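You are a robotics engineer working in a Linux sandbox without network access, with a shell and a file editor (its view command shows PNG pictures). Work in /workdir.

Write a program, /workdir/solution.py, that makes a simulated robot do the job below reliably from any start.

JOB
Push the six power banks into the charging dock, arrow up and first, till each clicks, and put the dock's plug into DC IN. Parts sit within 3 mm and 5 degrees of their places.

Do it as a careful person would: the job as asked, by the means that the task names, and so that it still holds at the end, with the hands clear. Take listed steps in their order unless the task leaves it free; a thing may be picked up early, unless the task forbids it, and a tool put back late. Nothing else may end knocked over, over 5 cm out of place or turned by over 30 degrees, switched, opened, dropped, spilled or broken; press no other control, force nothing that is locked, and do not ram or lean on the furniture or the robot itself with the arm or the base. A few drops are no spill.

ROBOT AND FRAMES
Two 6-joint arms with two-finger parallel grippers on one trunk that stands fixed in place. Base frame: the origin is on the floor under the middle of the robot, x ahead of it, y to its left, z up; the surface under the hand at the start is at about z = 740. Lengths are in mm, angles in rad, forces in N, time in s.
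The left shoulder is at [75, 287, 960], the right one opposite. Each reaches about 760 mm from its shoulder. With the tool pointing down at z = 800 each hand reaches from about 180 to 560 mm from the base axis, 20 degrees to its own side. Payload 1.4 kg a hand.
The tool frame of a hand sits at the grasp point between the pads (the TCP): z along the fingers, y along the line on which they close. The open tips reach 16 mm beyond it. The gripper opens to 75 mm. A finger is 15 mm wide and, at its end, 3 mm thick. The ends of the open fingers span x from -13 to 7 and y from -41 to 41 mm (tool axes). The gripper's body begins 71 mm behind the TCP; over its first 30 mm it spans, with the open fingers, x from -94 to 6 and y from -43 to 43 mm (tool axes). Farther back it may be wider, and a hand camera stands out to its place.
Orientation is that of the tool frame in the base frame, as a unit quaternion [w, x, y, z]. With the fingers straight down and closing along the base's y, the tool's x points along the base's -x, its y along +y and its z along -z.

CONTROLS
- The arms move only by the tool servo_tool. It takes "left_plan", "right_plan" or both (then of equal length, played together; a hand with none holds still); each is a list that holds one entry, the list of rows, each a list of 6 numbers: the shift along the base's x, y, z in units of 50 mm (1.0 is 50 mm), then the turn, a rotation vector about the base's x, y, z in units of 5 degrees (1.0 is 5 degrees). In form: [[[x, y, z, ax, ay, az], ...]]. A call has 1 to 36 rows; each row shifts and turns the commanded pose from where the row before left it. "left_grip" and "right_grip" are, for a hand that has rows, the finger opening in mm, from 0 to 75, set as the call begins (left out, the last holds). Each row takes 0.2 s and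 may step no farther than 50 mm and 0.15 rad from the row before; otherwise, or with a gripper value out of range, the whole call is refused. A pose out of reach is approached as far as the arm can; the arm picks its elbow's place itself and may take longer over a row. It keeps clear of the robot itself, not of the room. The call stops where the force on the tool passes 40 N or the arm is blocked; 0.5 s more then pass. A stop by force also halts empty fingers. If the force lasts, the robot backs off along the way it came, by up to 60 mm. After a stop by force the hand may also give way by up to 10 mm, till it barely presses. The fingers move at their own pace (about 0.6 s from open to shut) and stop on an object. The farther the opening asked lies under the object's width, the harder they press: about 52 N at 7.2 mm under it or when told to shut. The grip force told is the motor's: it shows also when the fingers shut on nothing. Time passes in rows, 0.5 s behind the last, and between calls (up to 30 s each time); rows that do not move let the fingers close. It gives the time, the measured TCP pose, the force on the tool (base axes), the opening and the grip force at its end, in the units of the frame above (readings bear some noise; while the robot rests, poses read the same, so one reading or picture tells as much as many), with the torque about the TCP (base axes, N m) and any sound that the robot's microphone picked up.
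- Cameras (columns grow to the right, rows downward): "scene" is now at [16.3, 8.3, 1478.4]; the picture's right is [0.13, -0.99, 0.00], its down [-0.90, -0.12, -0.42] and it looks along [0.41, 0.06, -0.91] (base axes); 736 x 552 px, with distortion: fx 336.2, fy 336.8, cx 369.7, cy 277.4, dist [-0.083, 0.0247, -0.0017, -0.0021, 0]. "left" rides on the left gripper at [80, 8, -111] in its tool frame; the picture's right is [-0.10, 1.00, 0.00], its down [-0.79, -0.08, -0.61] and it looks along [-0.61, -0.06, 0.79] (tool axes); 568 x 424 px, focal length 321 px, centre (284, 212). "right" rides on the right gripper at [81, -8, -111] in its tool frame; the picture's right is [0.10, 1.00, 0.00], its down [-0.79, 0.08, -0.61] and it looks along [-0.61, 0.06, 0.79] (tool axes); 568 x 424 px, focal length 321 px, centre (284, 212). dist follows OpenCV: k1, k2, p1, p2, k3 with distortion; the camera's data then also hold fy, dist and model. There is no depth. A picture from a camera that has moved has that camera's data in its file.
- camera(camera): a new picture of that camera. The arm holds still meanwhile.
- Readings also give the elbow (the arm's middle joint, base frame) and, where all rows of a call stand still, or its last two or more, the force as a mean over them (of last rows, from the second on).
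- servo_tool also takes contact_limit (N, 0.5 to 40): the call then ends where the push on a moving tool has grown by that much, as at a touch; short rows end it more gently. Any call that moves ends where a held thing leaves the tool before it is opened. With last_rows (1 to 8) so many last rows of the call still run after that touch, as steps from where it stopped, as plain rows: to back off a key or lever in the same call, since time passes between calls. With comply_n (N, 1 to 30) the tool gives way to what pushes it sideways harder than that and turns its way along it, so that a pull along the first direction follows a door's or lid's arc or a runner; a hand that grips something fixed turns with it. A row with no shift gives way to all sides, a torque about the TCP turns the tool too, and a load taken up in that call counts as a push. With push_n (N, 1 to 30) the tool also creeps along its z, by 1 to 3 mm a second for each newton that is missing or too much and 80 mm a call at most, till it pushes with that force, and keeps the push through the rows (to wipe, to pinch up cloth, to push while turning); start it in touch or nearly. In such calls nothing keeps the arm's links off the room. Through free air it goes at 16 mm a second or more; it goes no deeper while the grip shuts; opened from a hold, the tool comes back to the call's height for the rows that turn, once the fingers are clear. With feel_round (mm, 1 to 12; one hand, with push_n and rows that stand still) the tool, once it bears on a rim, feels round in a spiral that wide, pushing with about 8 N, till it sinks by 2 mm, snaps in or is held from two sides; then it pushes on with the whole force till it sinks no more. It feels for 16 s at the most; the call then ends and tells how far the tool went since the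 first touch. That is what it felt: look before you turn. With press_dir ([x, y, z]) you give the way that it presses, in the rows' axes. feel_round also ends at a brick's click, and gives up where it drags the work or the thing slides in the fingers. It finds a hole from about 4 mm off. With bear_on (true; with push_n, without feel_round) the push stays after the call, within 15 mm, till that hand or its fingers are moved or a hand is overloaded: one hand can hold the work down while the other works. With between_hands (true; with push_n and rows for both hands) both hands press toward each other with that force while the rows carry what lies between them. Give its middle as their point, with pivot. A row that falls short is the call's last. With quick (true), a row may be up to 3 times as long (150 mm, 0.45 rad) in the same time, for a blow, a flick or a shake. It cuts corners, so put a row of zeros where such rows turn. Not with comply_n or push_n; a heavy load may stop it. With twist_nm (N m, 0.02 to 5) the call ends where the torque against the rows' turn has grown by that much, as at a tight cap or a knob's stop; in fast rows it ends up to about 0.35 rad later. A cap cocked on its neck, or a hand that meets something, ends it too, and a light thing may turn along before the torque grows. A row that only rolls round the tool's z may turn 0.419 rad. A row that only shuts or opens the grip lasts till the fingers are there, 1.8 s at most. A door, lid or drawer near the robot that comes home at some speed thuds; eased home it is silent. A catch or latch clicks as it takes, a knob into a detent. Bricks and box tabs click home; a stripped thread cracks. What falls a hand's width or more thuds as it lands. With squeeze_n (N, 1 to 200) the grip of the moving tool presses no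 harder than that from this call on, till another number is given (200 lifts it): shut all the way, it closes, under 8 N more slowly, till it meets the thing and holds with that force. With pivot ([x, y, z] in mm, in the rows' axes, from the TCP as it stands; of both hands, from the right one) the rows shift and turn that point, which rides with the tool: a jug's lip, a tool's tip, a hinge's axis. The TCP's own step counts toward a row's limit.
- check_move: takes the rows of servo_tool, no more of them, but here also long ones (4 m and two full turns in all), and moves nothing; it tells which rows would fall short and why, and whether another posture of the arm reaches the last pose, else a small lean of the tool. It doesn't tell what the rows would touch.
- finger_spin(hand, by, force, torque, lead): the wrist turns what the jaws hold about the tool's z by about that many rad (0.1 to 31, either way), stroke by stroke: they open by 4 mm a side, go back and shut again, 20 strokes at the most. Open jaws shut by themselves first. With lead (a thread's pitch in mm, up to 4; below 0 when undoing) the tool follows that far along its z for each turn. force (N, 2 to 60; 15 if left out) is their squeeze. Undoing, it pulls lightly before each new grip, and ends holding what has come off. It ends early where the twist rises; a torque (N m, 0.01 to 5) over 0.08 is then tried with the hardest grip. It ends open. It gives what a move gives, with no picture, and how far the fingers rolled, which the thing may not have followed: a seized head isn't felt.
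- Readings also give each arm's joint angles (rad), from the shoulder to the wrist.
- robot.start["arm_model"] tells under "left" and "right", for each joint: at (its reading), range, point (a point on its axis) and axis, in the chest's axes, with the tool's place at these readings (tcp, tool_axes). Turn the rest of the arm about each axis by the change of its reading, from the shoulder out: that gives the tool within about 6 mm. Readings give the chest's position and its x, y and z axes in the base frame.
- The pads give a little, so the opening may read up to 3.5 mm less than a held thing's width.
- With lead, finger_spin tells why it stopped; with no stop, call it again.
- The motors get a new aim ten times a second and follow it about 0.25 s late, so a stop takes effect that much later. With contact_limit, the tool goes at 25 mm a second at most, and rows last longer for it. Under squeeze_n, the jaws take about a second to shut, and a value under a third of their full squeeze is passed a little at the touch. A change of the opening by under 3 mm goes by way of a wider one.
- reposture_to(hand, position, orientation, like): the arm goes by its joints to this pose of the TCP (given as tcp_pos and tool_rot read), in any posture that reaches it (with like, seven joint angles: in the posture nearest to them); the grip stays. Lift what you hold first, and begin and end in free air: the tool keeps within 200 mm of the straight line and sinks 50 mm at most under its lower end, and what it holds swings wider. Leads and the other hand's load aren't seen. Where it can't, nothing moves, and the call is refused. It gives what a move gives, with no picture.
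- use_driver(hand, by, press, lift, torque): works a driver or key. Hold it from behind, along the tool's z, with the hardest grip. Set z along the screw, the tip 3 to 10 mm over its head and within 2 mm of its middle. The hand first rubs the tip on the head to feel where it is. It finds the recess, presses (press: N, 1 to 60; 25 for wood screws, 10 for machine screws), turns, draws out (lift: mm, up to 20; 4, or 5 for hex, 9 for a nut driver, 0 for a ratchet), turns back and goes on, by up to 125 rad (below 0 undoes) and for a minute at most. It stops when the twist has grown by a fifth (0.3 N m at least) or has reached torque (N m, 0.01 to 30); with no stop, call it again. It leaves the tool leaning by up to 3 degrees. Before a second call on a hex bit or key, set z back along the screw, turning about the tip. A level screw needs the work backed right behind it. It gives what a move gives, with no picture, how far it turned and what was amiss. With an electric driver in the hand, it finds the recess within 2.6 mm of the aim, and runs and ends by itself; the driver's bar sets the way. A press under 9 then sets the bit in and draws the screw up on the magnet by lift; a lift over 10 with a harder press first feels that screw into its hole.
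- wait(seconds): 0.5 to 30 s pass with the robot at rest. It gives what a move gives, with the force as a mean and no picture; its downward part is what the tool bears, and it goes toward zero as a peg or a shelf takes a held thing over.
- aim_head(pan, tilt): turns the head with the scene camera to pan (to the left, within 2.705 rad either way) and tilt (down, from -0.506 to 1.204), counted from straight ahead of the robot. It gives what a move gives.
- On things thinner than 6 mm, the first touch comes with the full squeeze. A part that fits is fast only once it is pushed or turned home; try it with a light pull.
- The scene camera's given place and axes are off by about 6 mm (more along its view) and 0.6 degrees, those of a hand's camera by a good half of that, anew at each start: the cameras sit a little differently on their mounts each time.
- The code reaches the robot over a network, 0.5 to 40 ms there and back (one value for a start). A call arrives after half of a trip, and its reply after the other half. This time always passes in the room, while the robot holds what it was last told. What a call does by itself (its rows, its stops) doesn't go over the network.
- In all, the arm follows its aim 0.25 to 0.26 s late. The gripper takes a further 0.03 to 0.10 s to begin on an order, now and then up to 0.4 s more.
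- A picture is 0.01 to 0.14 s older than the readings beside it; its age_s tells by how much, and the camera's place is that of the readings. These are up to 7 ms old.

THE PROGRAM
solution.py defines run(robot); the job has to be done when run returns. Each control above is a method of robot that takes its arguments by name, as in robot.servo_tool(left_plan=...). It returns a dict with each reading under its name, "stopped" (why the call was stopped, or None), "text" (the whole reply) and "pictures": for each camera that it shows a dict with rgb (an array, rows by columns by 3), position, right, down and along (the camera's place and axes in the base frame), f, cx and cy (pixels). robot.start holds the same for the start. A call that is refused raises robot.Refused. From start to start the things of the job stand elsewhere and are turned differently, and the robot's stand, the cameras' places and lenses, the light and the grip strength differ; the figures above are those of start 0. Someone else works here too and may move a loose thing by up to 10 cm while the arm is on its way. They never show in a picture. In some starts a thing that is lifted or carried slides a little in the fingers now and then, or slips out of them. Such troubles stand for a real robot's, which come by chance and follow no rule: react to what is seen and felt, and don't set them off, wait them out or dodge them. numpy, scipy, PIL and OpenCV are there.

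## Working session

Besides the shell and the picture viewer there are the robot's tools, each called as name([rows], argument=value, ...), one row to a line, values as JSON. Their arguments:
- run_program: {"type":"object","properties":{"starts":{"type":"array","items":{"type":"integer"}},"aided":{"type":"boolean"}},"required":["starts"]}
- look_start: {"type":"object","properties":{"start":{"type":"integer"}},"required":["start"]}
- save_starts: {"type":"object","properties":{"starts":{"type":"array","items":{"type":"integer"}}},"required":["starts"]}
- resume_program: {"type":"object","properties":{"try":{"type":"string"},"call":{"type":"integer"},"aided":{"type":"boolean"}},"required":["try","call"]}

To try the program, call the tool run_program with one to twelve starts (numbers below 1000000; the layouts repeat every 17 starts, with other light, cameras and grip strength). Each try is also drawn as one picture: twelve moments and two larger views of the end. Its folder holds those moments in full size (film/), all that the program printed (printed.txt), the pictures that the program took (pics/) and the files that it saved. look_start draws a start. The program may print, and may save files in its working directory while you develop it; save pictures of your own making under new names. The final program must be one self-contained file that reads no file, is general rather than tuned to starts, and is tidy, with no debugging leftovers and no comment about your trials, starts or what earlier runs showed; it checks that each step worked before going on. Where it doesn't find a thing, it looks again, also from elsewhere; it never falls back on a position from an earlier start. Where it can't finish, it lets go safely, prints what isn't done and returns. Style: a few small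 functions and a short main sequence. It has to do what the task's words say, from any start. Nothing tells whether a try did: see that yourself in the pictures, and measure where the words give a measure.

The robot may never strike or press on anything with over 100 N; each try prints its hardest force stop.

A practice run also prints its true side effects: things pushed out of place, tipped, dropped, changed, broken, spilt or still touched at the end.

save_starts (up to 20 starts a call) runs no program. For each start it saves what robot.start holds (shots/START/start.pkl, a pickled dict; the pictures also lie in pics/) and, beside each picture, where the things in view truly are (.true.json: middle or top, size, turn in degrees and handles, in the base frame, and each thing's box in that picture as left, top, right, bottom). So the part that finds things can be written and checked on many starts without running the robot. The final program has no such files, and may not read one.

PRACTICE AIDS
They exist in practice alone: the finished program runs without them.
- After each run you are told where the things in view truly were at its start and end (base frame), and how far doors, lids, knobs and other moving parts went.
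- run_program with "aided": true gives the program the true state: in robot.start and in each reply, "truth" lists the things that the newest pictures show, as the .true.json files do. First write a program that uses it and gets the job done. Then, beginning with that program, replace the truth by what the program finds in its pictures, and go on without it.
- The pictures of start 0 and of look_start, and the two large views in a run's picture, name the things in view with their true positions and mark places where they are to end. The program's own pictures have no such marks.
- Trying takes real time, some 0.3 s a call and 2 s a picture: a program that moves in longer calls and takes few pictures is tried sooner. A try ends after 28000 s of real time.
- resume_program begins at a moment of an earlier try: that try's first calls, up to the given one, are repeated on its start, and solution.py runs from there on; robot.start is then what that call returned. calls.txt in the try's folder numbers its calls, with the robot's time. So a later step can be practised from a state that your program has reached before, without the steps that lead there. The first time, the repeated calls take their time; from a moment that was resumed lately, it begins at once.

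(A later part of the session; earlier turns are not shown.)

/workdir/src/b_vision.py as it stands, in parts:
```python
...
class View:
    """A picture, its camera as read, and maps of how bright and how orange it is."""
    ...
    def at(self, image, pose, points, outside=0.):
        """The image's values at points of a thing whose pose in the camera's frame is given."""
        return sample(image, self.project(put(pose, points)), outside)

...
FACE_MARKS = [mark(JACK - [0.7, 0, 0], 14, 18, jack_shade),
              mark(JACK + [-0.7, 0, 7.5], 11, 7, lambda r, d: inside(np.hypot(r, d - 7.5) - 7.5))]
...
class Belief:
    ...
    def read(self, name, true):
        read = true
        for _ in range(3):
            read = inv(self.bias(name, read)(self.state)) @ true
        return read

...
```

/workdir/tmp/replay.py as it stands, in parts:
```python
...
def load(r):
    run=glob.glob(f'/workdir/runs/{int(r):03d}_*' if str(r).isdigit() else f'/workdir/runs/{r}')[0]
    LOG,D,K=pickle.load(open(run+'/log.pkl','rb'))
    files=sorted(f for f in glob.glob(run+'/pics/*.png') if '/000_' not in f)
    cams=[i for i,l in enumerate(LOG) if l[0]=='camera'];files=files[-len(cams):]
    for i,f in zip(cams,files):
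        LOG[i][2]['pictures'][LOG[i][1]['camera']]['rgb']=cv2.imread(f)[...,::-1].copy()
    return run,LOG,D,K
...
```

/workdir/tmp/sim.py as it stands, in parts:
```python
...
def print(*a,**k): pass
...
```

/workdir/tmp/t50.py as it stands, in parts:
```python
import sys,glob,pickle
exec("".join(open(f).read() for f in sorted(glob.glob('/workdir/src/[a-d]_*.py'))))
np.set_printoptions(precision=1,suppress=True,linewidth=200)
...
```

```bash
cd /workdir && grep -n "PLAN DC IN" -A100 runs/030_start187/notes.txt | cut -c1-170 | head -110; for d in runs/02[4-9]_start* runs/030_start*; do n=$(awk '/PLAN DC IN/{f=1} f&&/ press /{c++} f&&/ align /{a++} f&&/PLAN DC IN/{p++} END{print p+0, a+0, c+0}' $d/notes.txt); echo -n "$(basename $d):$n | "; done
```

```text
184:[242] PLAN DC IN right 12.17 [ 344. -276.    0.] grasp [ -6.   0.   5.   0. -38.   0.] False
185-[245] lying 0.86 2 [-1.62  1.89  0.3  -0.02 -0.   -1.56]
186-[247] lying 0.81 2 [ 0.76 -0.12  0.25  0.01 -0.01 -0.34]
187-[249] down [-1.29 -2.58 -1.25  0.35 -0.11  0.07]
188-[250] gap 12.60
189-[252] held 0.56 0 [ 2.59  1.33 -3.59 -0.43 -3.17  1.63]
190-[254] align True [-12.26   1.41  -9.11  -0.03  -0.63   0.68]
191-[255] slide (np.float64(-14.0), -4) [-6.59 -2.85 -0.86 -0.3   0.31 -0.63] [-1.0, -0.2, 0.1]
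192-[256] slide (np.float64(-14.0), -4) [-4.25  0.06  0.98  0.23 -0.16 -0.12] [-1.0, 0.1, -0.6]
193-[257] align True [-4.19  1.06  1.09  0.33 -0.15  0.04]
194-[258] slide (np.float64(-14.0), -4) [-3.3   0.55  1.89 -0.05  0.13  0.01] [-2.0, -0.4, 0.2]
195-[259] slide (np.float64(-14.0), -4) [-5.14  0.82 -0.25 -0.2   0.24 -0.05] [-3.4, -1.5, 0.7]
196-[260] slide (np.float64(-14.0), -4) [-4.53 -1.61  0.39 -0.11 -0.1   0.06] [-2.4, -1.5, 0.6]
197-[261] align True [-4.16 -1.01  0.85 -0.06 -0.15  0.18]
198-[262] slide (np.float64(-14.0), -4) [-3.09  1.38  1.17  0.39 -0.04  0.15] [-1.2, -1.2, 0.0]
199-[263] slide (np.float64(-14.0), -4) [-3.65 -0.58  1.41 -0.19 -0.12 -0.03] [-2.5, -0.9, 0.6]
200-[264] align True [-3.35 -0.27  1.67 -0.19 -0.17 -0.  ]
201-[265] slide (5,) [ 3.76 -1.03  1.54 -0.29  0.02  0.04] [-2.4, -1.2, -0.9]
202-[266] press 10 [ 4.76  0.84 -0.68  0.14  1.14  0.36] [1.7, 1.6, 0.5] 
203-[267] press 13 [ 9.14 -0.09  0.54 -0.11  1.45  0.49] [-7.9, -1.2, 11.2] 
204-[268] slide (-12,) [-11.43  -1.42   0.28   0.09   0.33  -0.01] [4.0, 0.7, -2.1]
205-[269] align True [-10.88  -2.34   0.51   0.02   0.24  -0.24]
206-[270] slide (np.float64(-14.0), -4) [-6.76 -0.45  2.94  0.12 -0.19 -0.17] [-2.2, -1.0, 0.3]
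207-[271] slide (np.float64(-14.0), -4) [-2.43  0.8   1.64  0.13  0.22 -0.03] [-2.7, -0.4, -0.6]
208-[272] slide (np.float64(-14.0), -4) [-4.79 -0.03  0.72 -0.4  -0.14  0.09] [-1.3, 0.0, 0.4]
209-[273] slide (np.float64(-14.0), -4) [-3.66  0.2   3.37  0.09 -0.23  0.12] [-1.7, 0.4, 0.1]
210-[274] slide (np.float64(-14.0), -4) [-3.78 -0.79  0.2  -0.2   0.52  0.04] [-1.6, -0.3, 0.6]
211-[275] align True [-3.61  0.34  0.57 -0.05  0.52  0.2 ]
212-[276] slide (np.float64(-14.0), -4) [-3.96  1.24  3.33  0.02 -0.11  0.1 ] [-0.1, 0.7, -2.4]
213-[277] slide (np.float64(-14.0), -4) [-4.96 -0.35  1.46  0.13 -0.1   0.11] [-2.7, 0.1, -0.1]
214-[278] align True [-4.7  -0.09  1.79  0.12 -0.16  0.18]
215-[279] slide (5,) [ 4.56 -0.94  1.43  0.02  0.29 -0.14] [-1.6, -1.2, 0.1]
216-[280] press 10 [ 8.94  0.25  2.32  0.4   0.43 -0.18] [0.1, 0.7, 4.3] 
217-[281] press 13 [ 9.93 -0.37  3.34  0.69  1.3  -0.14] [-5.2, 1.0, 9.5] 
218-[282] slide (-12,) [-12.23   0.09   2.59   0.1    0.32  -0.13] [2.2, 0.9, -0.6]
219-[283] align True [-11.89  -0.95   2.71   0.05   0.26  -0.36]
220-[284] slide (np.float64(-14.0), -4) [-4.64 -0.94 -0.36  0.11 -0.04 -0.43] [-1.8, -0.4, 0.0]
221-[285] slide (np.float64(-14.0), -4) [-2.3   3.08  0.2  -0.02 -0.14  0.41] [2.3, 1.3, -1.0]
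222-[286] slide (np.float64(-14.0), -4) [-5.32 -0.23  2.14  0.07 -0.12  0.21] [-2.1, 0.1, -0.2]
223-[287] slide (np.float64(-14.0), -4) [-4.15 -0.67 -1.41 -0.23  0.26 -0.33] [-1.8, -0.7, 0.1]
224-[288] slide (np.float64(-14.0), -4) [-3.18  0.21  0.4  -0.12 -0.21  0.08] [-2.4, -0.7, 0.2]
225-[289] align True [-2.85  1.58  0.92 -0.01 -0.28  0.32]
226-[290] slide (np.float64(-14.0), -4) [-5.06 -0.83 -0.01  0.3   0.1   0.12] [-1.8, -1.0, 1.4]
227-[291] slide (np.float64(-14.0), -4) [-3.92 -0.07  0.79 -0.23 -0.25 -0.39] [-2.5, -0.1, -0.3]
228-[292] align True [-3.76  0.11  0.87 -0.23 -0.26 -0.37]
229-[293] slide (np.float64(-14.0), -4) [-3.23 -1.59 -0.14  0.17  0.14  0.05] [-2.1, 0.0, -0.2]
230-[294] slide (np.float64(-14.0), -4) [-5.3   0.66 -1.17  0.13  0.23  0.03] [-2.9, -1.1, -0.2]
231-[295] slide (np.float64(-14.0), -4) [-2.45  0.34  1.12 -0.29 -0.1   0.14] [-2.1, -1.0, 0.1]
232-[296] align True [-2.37  0.79  1.38 -0.25 -0.09  0.27]
233-[297] slide (np.float64(-14.0), -4) [-5.03 -1.59 -0.98  0.06  0.28  0.07] [-1.4, 0.3, 0.7]
234-[298] slide (np.float64(-14.0), -4) [-4.22  0.71 -0.23  0.1  -0.37 -0.4 ] [-2.0, -0.3, 0.5]
235-[299] align True [-4.15  0.99 -0.09  0.13 -0.36 -0.34]
236-[300] slide (np.float64(-14.0), -4) [-3.81 -0.45  0.51  0.05  0.19  0.06] [-1.9, -0.4, 0.9]
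237-[301] align True [-3.55 -0.09  0.77  0.07  0.15  0.12]
238-[302] slide (5,) [ 3.32 -0.33 -0.79  0.02  0.32 -0.07] [-1.5, 0.0, 0.7]
239-[303] press 10 [ 9.83  0.46  2.79 -0.32 -0.1   0.17] [-5.9, 0.6, 13.0] 
240-[304] press 13 [10.81 -0.51  2.48 -0.63  1.04  0.63] [-13.1, -1.3, 17.9] 
241-[305] slide (-12,) [-10.88   1.07   1.59  -0.24  -0.12   0.19] [2.1, 0.2, -0.9]
242-[306] align True [-10.43  -0.35   1.68  -0.37  -0.21  -0.18]
243-[307] slide (np.float64(-14.0), -4) [-5.86 -0.13  2.69  0.12  0.32 -0.24] [-1.6, -0.2, 0.7]
244-[308] slide (np.float64(-14.0), -4) [-4.04  0.    1.01  0.17 -0.24  0.06] [-2.0, -0.8, 0.0]
245-[309] align True [-4.22  1.49  1.16  0.32 -0.19  0.35]
246-[310] slide (np.float64(-14.0), -4) [-3.81  0.27  2.04 -0.19 -0.07 -0.05] [-0.4, 0.6, 2.3]
247-[311] align True [-3.56  0.48  2.31 -0.21 -0.12  0.01]
248-[312] slide (np.float64(-14.0), -4) [-5.12 -0.63 -0.76  0.01  0.26  0.15] [-2.6, -0.2, -0.3]
249-[313] slide (np.float64(-14.0), -4) [-2.54 -0.05  3.34  0.14  0.02  0.04] [0.6, 0.8, 0.0]
250-[314] align True [-2.42  0.08  3.39  0.13  0.01  0.05]
251-[315] slide (np.float64(-14.0), -4) [-5.78 -2.03  1.2   0.14  0.02  0.03] [-1.5, 0.3, -0.6]
252-[316] slide (np.float64(-14.0), -4) [-3.88  1.03  1.12 -0.34 -0.1  -0.22] [-2.3, -0.3, 2.5]
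253-[317] slide (np.float64(-14.0), -4) [-3.05 -0.66  1.9   0.19  0.15 -0.22] [-2.2, -1.0, 0.0]
254-[318] align True [-2.89 -0.22  2.1   0.23  0.13 -0.14]
255-[319] slide (5,) [ 4.17  0.03  2.61 -0.11 -0.02  0.21] [-2.2, 0.8, -0.1]
256-[320] press 10 [ 8.97  0.77  4.67 -0.1  -0.35  0.54] [-5.0, -2.3, 4.6] 
257-[321] press 13 [ 9.59  0.32  5.09 -0.49 -0.06  1.13] [-9.7, -1.3, 12.7] 
258-[322] slide (-12,) [-11.45   1.02   4.58  -0.24  -0.23   0.52] [2.5, 0.3, -1.3]
259-[323] align True [-11.04  -0.05   4.75  -0.31  -0.3    0.31]
260-[324] slide (np.float64(-14.0), -4) [-5.94 -0.26  4.57 -0.05  0.23 -0.31] [-1.9, 0.0, -0.2]
261-[325] slide (np.float64(-14.0), -4) [-4.12 -0.66  1.68  0.11  0.05  0.11] [-3.0, -0.7, 0.9]
262-[326] slide (np.float64(-14.0), -4) [-3.61  1.06  4.24  0.11 -0.21  0.02] [-1.4, -0.6, 0.4]
263-[327] slide (np.float64(-14.0), -4) [-4.98 -1.71  2.6   0.01 -0.08  0.12] [-4.2, -0.4, 0.4]
264-[328] slide (np.float64(-14.0), -4) [-2.8   1.24  3.15 -0.03  0.02 -0.23] [-2.7, -1.0, 0.3]
265-[329] align True [-2.69  2.19  3.4   0.03  0.01 -0.04]
266-[330] slide (np.float64(-14.0), -4) [-5.06 -0.83  3.16  0.05  0.17 -0.06] [-2.5, -0.8, 0.7]
267-[331] slide (np.float64(-14.0), -4) [-3.28  0.96  3.3   0.    0.18  0.02] [2.2, 2.1, -1.4]
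268-[332] slide (np.float64(-14.0), -4) [-4.17 -0.35  2.12  0.06  0.04  0.25] [-1.7, -0.6, 1.1]
269-[333] slide (np.float64(-14.0), -4) [-4.21  0.35  4.84  0.04 -0.07 -0.23] [-2.2, -0.9, -0.7]
270-[334] slide (np.float64(-14.0), -4) [-5.54 -0.99  1.78  0.01 -0.07 -0.13] [-2.9, -0.7, 0.1]
271-[335] align True [-5.35 -0.33  2.04  0.07 -0.1  -0.02]
272-[336] slide (np.float64(-14.0), -4) [-2.12  1.48  3.03 -0.07 -0.08 -0.09] [-1.9, -1.1, -0.8]
273-[337] slide (np.float64(-14.0), -4) [-4.36  0.11  3.36  0.01 -0.08  0.03] [-2.5, -0.6, -0.1]
274-[338] align True [-4.1   0.3   3.49  0.02 -0.12  0.03]
275-[339] slide (5,) [ 5.08 -2.08  2.92  0.01 -0.02 -0.14] [-1.4, -0.5, -0.3]
276-[340] press 10 [ 9.76  0.07  5.28  0.3  -0.09  0.52] [-7.4, 0.0, 9.4] 
277-[341] slide (-12,) [-12.19  -0.24   5.05  -0.28   0.24   0.39] [3.3, 0.8, -2.3]
278-[342] align True [-12.07  -1.25   4.82  -0.31   0.26   0.16]
279-[343] slide (np.float64(-14.0), -4) [-4.92 -1.79 -0.58  0.26 -0.07 -0.36] [-3.0, -1.4, -0.1]
280-[344] slide (np.float64(-14.0), -4) [-3.71  1.26 -1.63 -0.16 -0.18  0.17] [-1.5, -1.1, 0.1]
281-[345] slide (np.float64(-14.0), -4) [-5.19  0.29 -0.87 -0.15 -0.07  0.19] [-1.6, -0.9, 0.9]
282-[346] align True [-5.08  1.6  -0.57 -0.03 -0.07  0.46]
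283-[347] slide (np.float64(-14.0), -4) [-3.02 -0.86 -0.84  0.12  0.07 -0.02] [-1.6, -0.6, 0.2]
284-[348] slide (np.float64(-14.0), -4) [-4.68 -0.84 -0.52  0.13  0.21 -0.15] [-1.0, -0.1, -0.4]
--
293:[365] PLAN DC IN right 8.67 [ 340. -273.   -3.] grasp [ -6.   0.   5.   0. -38.   0.] False
294-[368] lying 0.83 2 [-2.12  0.7   0.28 -0.02 -0.   -0.9 ]
295-[370] lying 0.82 2 [-1.14 -0.2   0.01  0.01 -0.    0.31]
296-[372] down [-0.71 -0.35  0.72  0.12 -0.21  0.12]
297-[373] gap 13.10
298-[375] held 0.60 0 [ 1.26  1.    0.16 -0.07 -0.68  2.3 ]
299-[377] align True [-15.01  -0.93  -7.3    0.33  -0.39   0.4 ]
300-[378] slide (np.float64(-14.0), -4) [-1.56  2.37  0.53  0.   -0.04  0.06] [-3.4, -0.9, 0.0]
024_start68:1 11 6 | 024_start69:1 2 2 | 024_start70:1 2 2 | 024_start71:1 3 2 | 024_start72:1 12 7 | 024_start73:1 3 2 | 024_start74:1 3 2 | 024_start75:1 5 4 | 024_start76:1 3 2 | 024_start77:1 6 2 | 024_start78:1 2 2 | 024_start79:1 3 2 | 025_start80:1 17 5 | 025_start81:1 3 2 | 025_start82:1 2 2 | 025_start83:1 4 2 | 025_start84:1 2 2 | 025_start85:1 5 2 | 025_start86:1 3 2 | 025_start87:1 2 2 | 025_start88:1 7 4 | 025_start89:1 2 2 | 025_start90:1 4 2 | 025_start91:1 3 2 | 026_start5:0 0 0 | 027_start102:1 4 2 | 027_start105:1 14 2 | 027_start107:1 2 2 | 027_start110:1 3 2 | 027_start111:1 4 2 | 027_start119:1 24 10 | 027_start70:1 2 2 | 027_start82:1 2 2 | 027_start90:1 3 2 | 027_start92:1 2 2 | 027_start93:1 2 2 | 027_start94:1 7 2 | 028_start102:1 4 2 | 028_start107:1 2 2 | 028_start111:1 5 2 | 028_start122:1 2 2 | 028_start124:1 2 2 | 028_start127:1 2 2 | 028_start128:1 3 2 | 028_start136:1 3 2 | 028_start139:1 2 2 | 028_start141:2 21 12 | 028_start145:2 10 2 | 028_start93:1 3 2 | 029_start102:1 5 4 | 029_start123:2 24 14 | 029_start136:1 3 2 | 029_start153:1 2 2 | 029_start156:1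 11 2 | 029_start158:1 3 2 | 029_start161:2 3 2 | 029_start162:1 3 2 | 029_start170:1 3 2 | 029_start173:2 25 8 | 029_start175:1 6 2 | 029_start179:1 2 2 | 030_start180:1 8 4 | 030_start181:1 4 2 | 030_start182:1 3 2 | 030_start183:1 3 2 | 030_start184:1 2 2 | 030_start185:1 2 2 | 030_start186:1 3 2 | 030_start187:2 29 12 | 030_start188:5 0 0 | 030_start189:1 6 6 | 030_start190:1 5 4 | 030_start191:1 7 2 | 
```

```bash
cd /workdir && cat tmp/ov.py; cat tmp/zm.py | head -30; python tmp/ov.py 030_start187 3 0.85 252 254 264 269 283 306 375 377
```

```text
# overlay: python tmp/ov.py run ncols scale call [call...]
import sys,pickle,glob,cv2,numpy as np
run=glob.glob(f'/workdir/runs/{int(sys.argv[1]):03d}_*' if sys.argv[1].isdigit() else f'/workdir/runs/{sys.argv[1]}')[0];nc=int(sys.argv[2]);sc=float(sys.argv[3])
LOG,D,K=pickle.load(open(run+'/log.pkl','rb'));ims=[]
files=sorted(f for f in glob.glob(run+'/pics/*.png') if '/000_' not in f)
cams=[i for i,l in enumerate(LOG) if l[0]=='camera'];files=files[-len(cams):]
for c in (map(int,sys.argv[4:]) if sys.argv[4:] else cams):
    f=files[cams.index(c)];im=(255*(cv2.imread(f)/255.)**.65).astype(np.uint8);k=568*sc/im.shape[1]
    im=cv2.resize(im,(int(568*sc),int(424*sc)),interpolation=cv2.INTER_CUBIC)
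    for d in D:
        if d['call']==c:
            for p,e in zip(d['pixels'],d['error']): cv2.circle(im,tuple(((p+.5)*k).astype(int)),1+(sc>1.4),(0,255,0) if abs(e)<1 else (0,0,255),-1)
    if 'scene' not in f: im=np.ascontiguousarray(im[::-1,::-1])
    cv2.putText(im,str(c),(5,20),0,.6,(0,255,0),2);ims.append(im)
while len(ims)%nc: ims.append(ims[0]*0)
cv2.imwrite('/workdir/tmp/a.png',np.vstack([np.hstack(ims[i:i+nc]) for i in range(0,len(ims),nc)]))
# python tmp/zm.py run scale call:x0,y0,x1,y1 ...   (upright coords)
import sys,pickle,glob,cv2,numpy as np
sys.path.insert(0,'/workdir/tmp');from zoom import zoom
run=glob.glob(f'/workdir/runs/{int(sys.argv[1]):03d}_*' if sys.argv[1].isdigit() else f'/workdir/runs/{sys.argv[1]}')[0]
LOG,D,K=pickle.load(open(run+'/log.pkl','rb'));ims=[]
files=sorted(f for f in glob.glob(run+'/pics/*.png') if '/000_' not in f)
cams=[i for i,l in enumerate(LOG) if l[0]=='camera'];files=files[-len(cams):]
for a in sys.argv[3:]:
    c,b=a.split(':');f=files[cams.index(int(c))];ims.append(zoom(f,*map(int,b.split(',')),int(sys.argv[2]),flip='scene' not in f,gam=.5))
H=max(i.shape[0] for i in ims)
cv2.imwrite('/workdir/tmp/a.png',np.hstack([np.pad(i,((0,H-i.shape[0]),(0,0),(0,0))) for i in ims]))
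```

View /workdir/tmp/a.png

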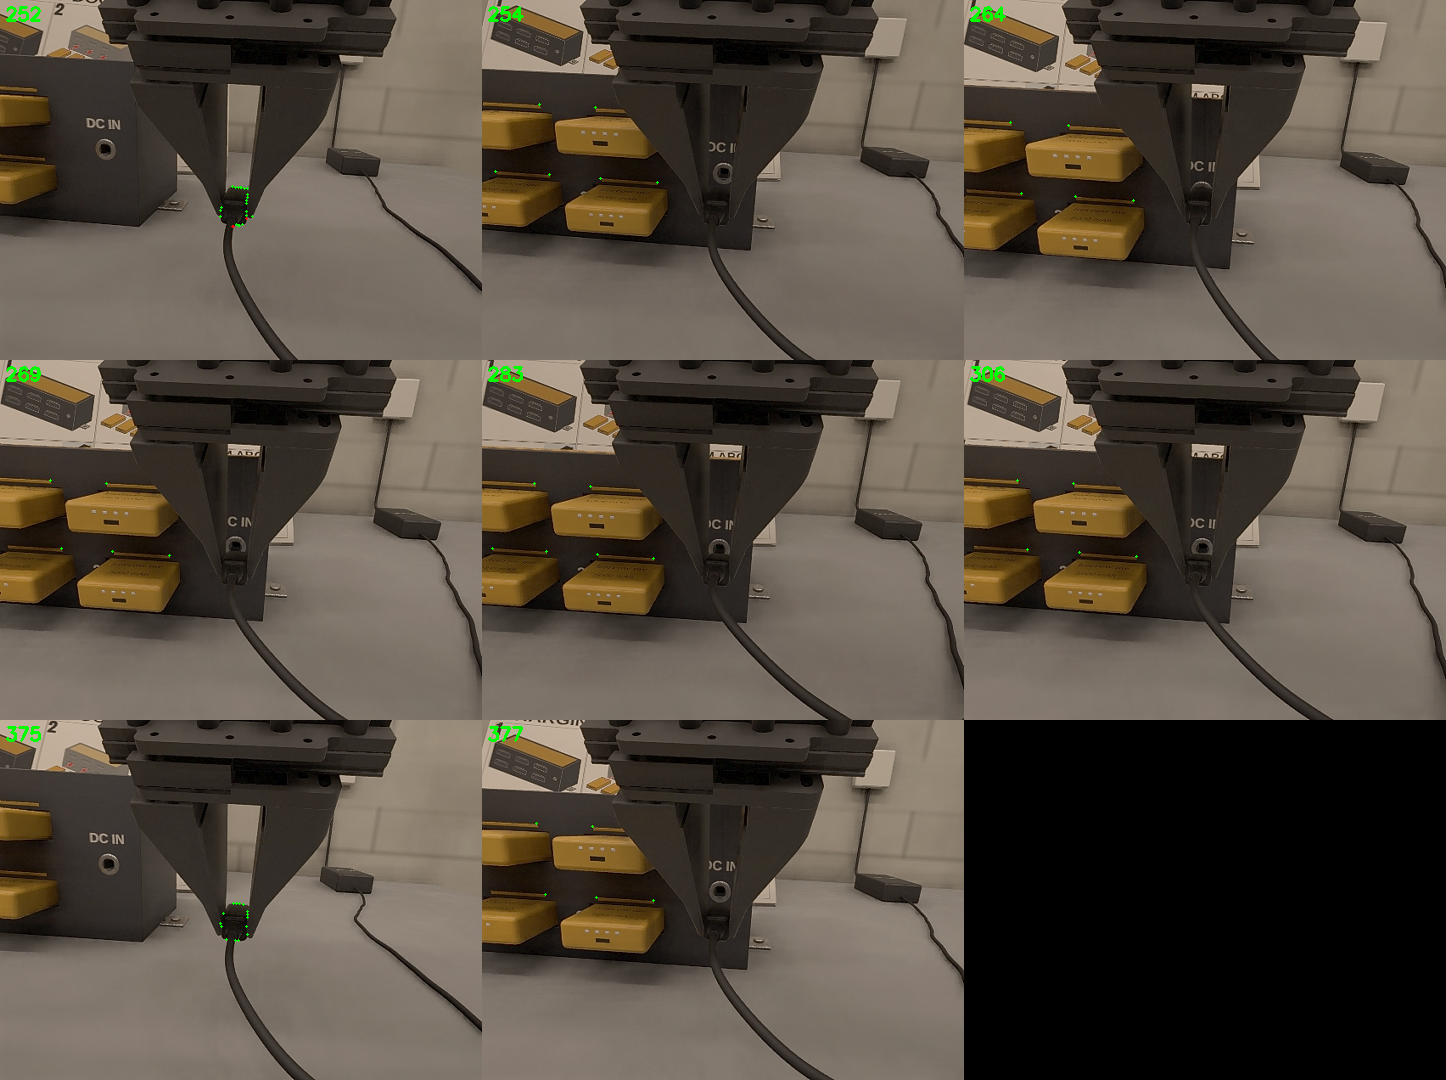

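```bash
cd /workdir && python tmp/zm.py 030_start187 4 252:240,170,320,290 254:240,170,320,290 264:240,170,320,290 269:240,170,320,290 283:240,170,320,290 && cp tmp/a.png tmp/b.png && python tmp/zm.py 030_start187 4 306:240,170,320,290 342:240,170,320,290 375:240,170,320,290 377:240,170,320,290 && python -c "
import cv2,numpy as np
a,b=cv2.imread('tmp/b.png'),cv2.imread('tmp/a.png');b=np.pad(b,((0,0),(0,a.shape[1]-b.shape[1]),(0,0)));cv2.imwrite('tmp/a.png',np.vstack([a,b]))"; sed -n 284,330p runs/030_start187/notes.txt | cut -c1-150
```

```text
[348] slide (np.float64(-14.0), -4) [-4.68 -0.84 -0.52  0.13  0.21 -0.15] [-1.0, -0.1, -0.4]
[349] align True [-4.47 -0.67 -0.34  0.1   0.16 -0.1 ]
[350] slide (5,) [ 5.51  0.12 -2.38  0.14  0.24 -0.15] [-1.8, 0.4, 0.7]
[351] press 10 [ 6.01  2.64 -5.71 -0.02  1.35  0.49] [-0.4, -0.3, 0.8] 
[352] slide (-12,) [-11.12   0.4   -6.91  -0.38   0.24  -0.07] [1.3, 0.7, 0.2]
[352] SETBACK advance the plug doesn't go into DC IN 
[355] held 0.64 0 [-0.32  0.21 -2.26 -0.35 13.62 -0.8 ]
[361] survey {'power bank': 0, 'plug': 1} [[337, -275, -6]]
[364] inspect 0.84 [ 339. -273.  747.    0.    0.   -6.] [ 340. -273.  747.   -0.    0.   -3.]
[365] PLAN DC IN right 8.67 [ 340. -273.   -3.] grasp [ -6.   0.   5.   0. -38.   0.] False
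[368] lying 0.83 2 [-2.12  0.7   0.28 -0.02 -0.   -0.9 ]
[370] lying 0.82 2 [-1.14 -0.2   0.01  0.01 -0.    0.31]
[372] down [-0.71 -0.35  0.72  0.12 -0.21  0.12]
[373] gap 13.10
[375] held 0.60 0 [ 1.26  1.    0.16 -0.07 -0.68  2.3 ]
[377] align True [-15.01  -0.93  -7.3    0.33  -0.39   0.4 ]
[378] slide (np.float64(-14.0), -4) [-1.56  2.37  0.53  0.   -0.04  0.06] [-3.4, -0.9, 0.0]
[379] slide (np.float64(-14.0), -4) [-5.82 -2.06  0.69 -0.16 -0.03 -0.11] [0.1, -0.6, 0.5]
[380] slide (np.float64(-14.0), -4) [-4.57  0.56  1.59  0.32  0.07 -0.09] [-2.4, -0.8, 1.0]
[381] align True [-4.52  1.09  1.69  0.27  0.04  0.08]
[382] slide (np.float64(-14.0), -4) [-4.6  -0.94 -1.13 -0.43  0.22  0.07] [-1.7, -0.8, 0.7]
[383] slide (np.float64(-14.0), -4) [-2.61  0.98  3.41  0.27 -0.19 -0.34] [-2.3, -0.8, 0.3]
[384] align True [-2.49  1.26  3.6   0.28 -0.22 -0.28]
[385] slide (np.float64(-14.0), -4) [-3.92  0.15 -0.04  0.15  0.06  0.23] [-1.4, -0.6, 0.3]
[386] slide (np.float64(-14.0), -4) [-5.13 -0.6   1.06  0.17  0.05 -0.26] [-2.2, 0.3, 1.8]
[387] align True [-5.1  -0.18  1.26  0.16  0.03 -0.12]
[388] slide (5,) [ 1.69 -0.73 -0.51 -0.3   0.62  0.01] [-3.3, -2.0, 0.6]
[389] press 10 [ 9.19  0.75  0.2  -0.29  0.69  0.44] [-1.4, 1.2, 3.5] 
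[390] HEARD snap
[390] press 13 [10.58  0.37 -0.5  -1.11  1.51  0.87] [-9.7, 0.4, 12.0] 
```

View /workdir/tmp/a.png

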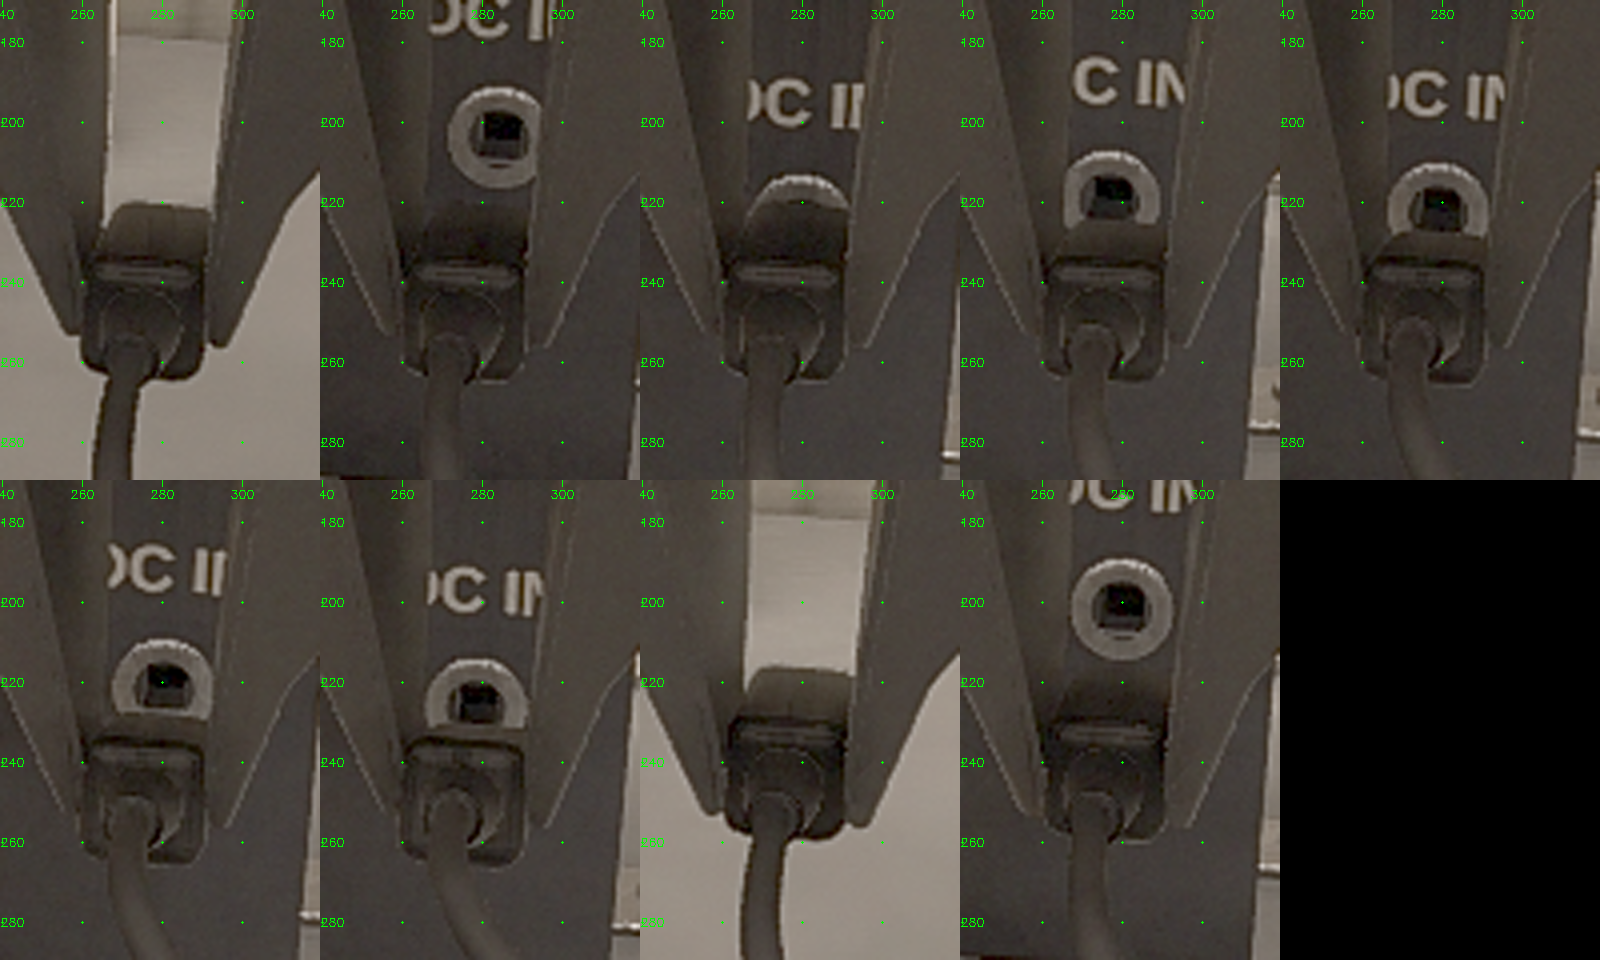

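```bash
cd /workdir && cat > tmp/t52.py <<'E'
import sys,glob,pickle,numpy as np
np.set_printoptions(precision=1,suppress=True,linewidth=200)
for run in sorted(glob.glob('runs/030_*')+glob.glob('runs/029_*')):
    LOG,D,K=pickle.load(open(run+'/log.pkl','rb'))
    notes=open(run+'/notes.txt').read().split('PLAN DC IN',1)[1].splitlines()
    al=[int(l[1:l.index(']')]) for l in notes if ' align ' in l][:3]
    held=[l for l in notes if ' held ' in l][:1]
    out=[]
    for c in al:
        d=[x for x in D if x['call']==c and 'face' in x['kind']]
        if d: p=d[0]['points'][::2];out.append(f"{len(p)}:{'J' if (np.abs(p-[-.7,-122,58]).max(1)<.1).any() else '-'}{'R' if (np.abs(p-[-.7,-122,65.5]).max(1)<.1).any() else '-'}")
    print(run[5:],out,held,sum(' press ' in l for l in notes))
E
python tmp/t52.py
```

```text
029_start102 ['8:-R', '9:-R', '8:-R'] ['[252] held 0.48 0 [ 0.04  0.09 -1.64 -0.34 -0.06  0.25]'] 4
029_start123 ['9:JR', '7:-R', '7:-R'] ['[198] held 0.68 0 [ 2.13  0.01  1.17  0.02 -0.56  0.99]'] 14
029_start136 ['8:-R', '7:-R', '7:-R'] ['[236] held 0.67 0 [ 0.56 -0.29  0.55 -0.31 -0.76  0.08]'] 2
029_start153 ['8:-R', '7:--'] ['[255] held 0.46 0 [-3.06  1.61  0.94  0.34  1.61 -2.82]'] 2
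029_start156 ['7:--', '5:--', '5:--'] ['[353] held 0.71 0 [ 2.27  0.02  0.25 -0.18 -0.09  1.59]'] 2
029_start158 ['8:JR', '6:-R', '6:-R'] ['[254] held 0.48 0 [-0.11  0.2   0.52 -0.19 -1.16  0.66]'] 2
029_start161 ['6:-R', '5:--', '5:--'] ['[325] held 0.56 0 [ 1.13  0.72 -1.08 -0.08  0.25  1.63]'] 2
029_start162 ['8:-R', '6:--', '6:--'] ['[285] held 0.70 0 [ 2.36  1.12 -0.44 -1.33 -0.19  1.21]'] 2
029_start170 ['7:-R', '6:-R', '6:-R'] ['[371] held 0.32 0 [-0.85 -1.86 -0.75 -0.24  0.89 -0.42]'] 2
029_start173 ['6:-R', '5:--', '5:--'] ['[423] held 0.68 0 [ 1.18  0.8   0.37 -0.35 -0.83  1.97]'] 8
029_start175 ['6:--', '5:--', '5:--'] ['[287] held 0.35 0 [ 1.25 -3.07  1.   -0.53 -0.22 -0.45]'] 2
029_start179 ['7:--', '3:--'] ['[234] held 0.65 0 [ 1.55  0.51 -0.35  0.37  0.86  1.68]'] 2
030_start180 ['9:JR', '6:--', '6:--'] ['[199] held 0.74 -8 [ 1.5   1.05  0.42 -0.66 -1.1   1.02]'] 4
030_start181 ['8:-R', '5:--', '5:--'] ['[218] held 0.62 0 [-0.27  1.21  0.02  0.    0.22  0.08]'] 2
030_start182 ['8:-R', '7:-R', '7:-R'] ['[201] held 0.59 0 [ 2.39  0.5   0.46 -0.09 -0.47  2.08]'] 2
030_start183 ['8:-R', '7:--', '6:--'] ['[177] held 0.70 0 [-0.09  0.63 -0.24 -0.6  -0.43  1.33]'] 2
030_start184 ['7:-R', '7:-R'] ['[182] held 0.58 -8 [ 2.29  0.46  0.09  0.03 -0.14 -0.4 ]'] 2
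030_start185 ['9:JR', '6:--'] ['[188] held 0.73 0 [ 0.64  0.83 -0.08 -0.07 -0.4   1.76]'] 2
030_start186 ['7:--', '5:--', '4:--'] ['[174] held 0.68 0 [ 0.14  1.25  0.49 -0.36 -1.23  2.02]'] 2
030_start187 ['6:--', '5:--', '5:--'] ['[252] held 0.56 0 [ 2.59  1.33 -3.59 -0.43 -3.17  1.63]'] 12
030_start188 [] [] 0
030_start189 ['7:--', '6:--', '7:--'] ['[242] held 0.64 0 [ 2.24  0.04  1.51 -0.38 -0.08  0.99]'] 6
030_start190 ['7:-R', '5:--', '5:--'] ['[272] held 0.64 0 [ 1.29  1.06  0.2   0.54 -1.85  2.28]'] 4
030_start191 ['3:--', '4:--', '2:--'] ['[224] held 0.72 8 [-1.65  0.61  0.17 -0.18  0.54  2.22]'] 2
```

```bash
cd /workdir && cat > tmp/t53.py <<'E'
import sys,glob,pickle
sys.path.insert(0,'tmp');from replay import load
exec("".join(open(f).read() for f in sorted(glob.glob('/workdir/src/[a-d]_*.py'))))
np.set_printoptions(precision=2,suppress=True,linewidth=200)
S=[]
for run in sorted(glob.glob('runs/030_*')+glob.glob('runs/029_*')+glob.glob('runs/028_*')):
    _,LOG,D,K=load(run[5:])
    notes=open(run+'/notes.txt').read().split('PLAN DC IN',1)[1].splitlines()
    for c in [int(l[1:l.index(']')]) for l in notes if ' align ' in l][:2]:
        d=[x for x in D if x['call']==c and 'face' in x['kind']]
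        if d: n=LOG[c][1]['camera'];S.append((run[5:],c,n,LOG[c][2]['pictures'][n],d[0]['seen']))
pickle.dump(S,open('tmp/jack.pkl','wb'))
E
python tmp/t53.py; cat > tmp/t54.py <<'E'
import sys,glob,pickle
exec("".join(open(f).read() for f in sorted(glob.glob('/workdir/src/[a-d]_*.py'))))
np.set_printoptions(precision=2,suppress=True,linewidth=200)
S=pickle.load(open('tmp/jack.pkl','rb'));ims=[];last=None
for run,c,n,pic,seen in S:
    if run==last: continue
    last=run;v=View(n,pic);o=[]
    for place,down,pattern,blur in FACE_MARKS[:2]:
        rows, columns = np.array(pattern.shape) // 2 + 6;axes = np.array([(0, -1, 0), down]) / 2
        steps = np.stack(np.meshgrid(np.arange(-columns, columns + 1), np.arange(-rows, rows + 1)), -1)
        patch = v.at(v.grey, seen, place + steps @ axes, -1)
        sc=cv2.matchTemplate(patch,pattern,cv2.TM_CCOEFF_NORMED);j,k=np.unravel_index(sc.argmax(),sc.shape);o+=[round(float(sc.max()),2),int(k-6),int(j-6),round(float(patch[6:-6,6:-6].std()),3)]
        if not len(o)>4: ims.append(cv2.resize((np.clip(patch/patch.max(),0,1)**.7*255).astype(np.uint8),None,fx=4,fy=4,interpolation=0))
    print(run,c,o)
while len(ims)%9: ims.append(ims[0]*0)
cv2.imwrite('tmp/a.png',np.vstack([np.hstack(ims[i:i+9]) for i in range(0,len(ims),9)]))
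E
python tmp/t54.py
```

```text
028_start102 364 [0.81, 0, -1, 0.179, 0.89, 0, -2, 0.23]
028_start107 254 [0.7, 1, -2, 0.191, 0.68, 1, -2, 0.251]
028_start111 259 [0.67, 0, -2, 0.219, 0.76, 0, -2, 0.304]
028_start122 264 [0.64, 0, -2, 0.234, 0.66, 0, -2, 0.336]
028_start124 309 [0.65, 0, -2, 0.231, 0.74, 0, -3, 0.329]
028_start127 311 [0.65, 0, -2, 0.26, 0.71, 0, -3, 0.368]
028_start128 248 [0.67, 1, -2, 0.227, 0.68, 1, -2, 0.317]
028_start136 643 [0.79, 0, -1, 0.213, 0.9, 0, -2, 0.276]
028_start139 249 [0.71, -1, -2, 0.214, 0.72, 0, -2, 0.275]
028_start141 249 [0.77, 0, -1, 0.187, 0.81, 0, -1, 0.239]
028_start145 257 [0.77, 0, -1, 0.197, 0.83, 0, -1, 0.258]
028_start93 304 [0.77, 0, 0, 0.18, 0.77, 0, -1, 0.223]
029_start102 254 [0.71, 0, -2, 0.162, 0.87, 0, -2, 0.204]
029_start123 200 [0.81, 0, 0, 0.165, 0.81, 0, -1, 0.183]
029_start136 238 [0.7, 0, -2, 0.229, 0.88, 0, -2, 0.318]
029_start153 257 [0.67, 0, -1, 0.168, 0.76, 0, -2, 0.233]
029_start156 355 [0.65, -1, -2, 0.218, 0.72, 0, -2, 0.294]
029_start158 256 [0.81, 0, 0, 0.188, 0.83, 0, -1, 0.236]
029_start161 327 [0.73, 0, -1, 0.188, 0.78, 0, -2, 0.245]
029_start162 287 [0.72, -1, -1, 0.164, 0.79, 0, -2, 0.2]
029_start170 373 [0.72, 0, -2, 0.225, 0.82, 0, -2, 0.309]
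029_start173 425 [0.7, 0, -1, 0.19, 0.78, 0, -2, 0.252]
029_start175 289 [0.69, 0, -2, 0.216, 0.72, 0, -2, 0.297]
029_start179 236 [0.7, 0, -2, 0.197, 0.7, 0, -2, 0.266]
030_start180 201 [0.76, 0, -1, 0.206, 0.79, 0, -1, 0.273]
030_start181 220 [0.72, 0, -1, 0.191, 0.75, 0, -2, 0.245]
030_start182 203 [0.73, 0, -2, 0.212, 0.8, 0, -2, 0.287]
030_start183 179 [0.74, 0, -1, 0.189, 0.78, 0, -2, 0.241]
030_start184 184 [0.74, 0, -1, 0.157, 0.82, 0, -2, 0.188]
030_start185 190 [0.81, 0, 0, 0.177, 0.8, 0, -1, 0.211]
030_start186 176 [0.75, 0, -2, 0.21, 0.74, 0, -2, 0.272]
030_start187 254 [0.66, 0, -2, 0.202, 0.7, 0, -2, 0.284]
030_start189 244 [0.73, -1, -1, 0.202, 0.74, 0, -2, 0.258]
030_start190 274 [0.75, 0, -1, 0.188, 0.78, 0, -2, 0.24]
030_start191 226 [0.71, 1, -2, 0.208, 0.7, 1, -2, 0.278]
```

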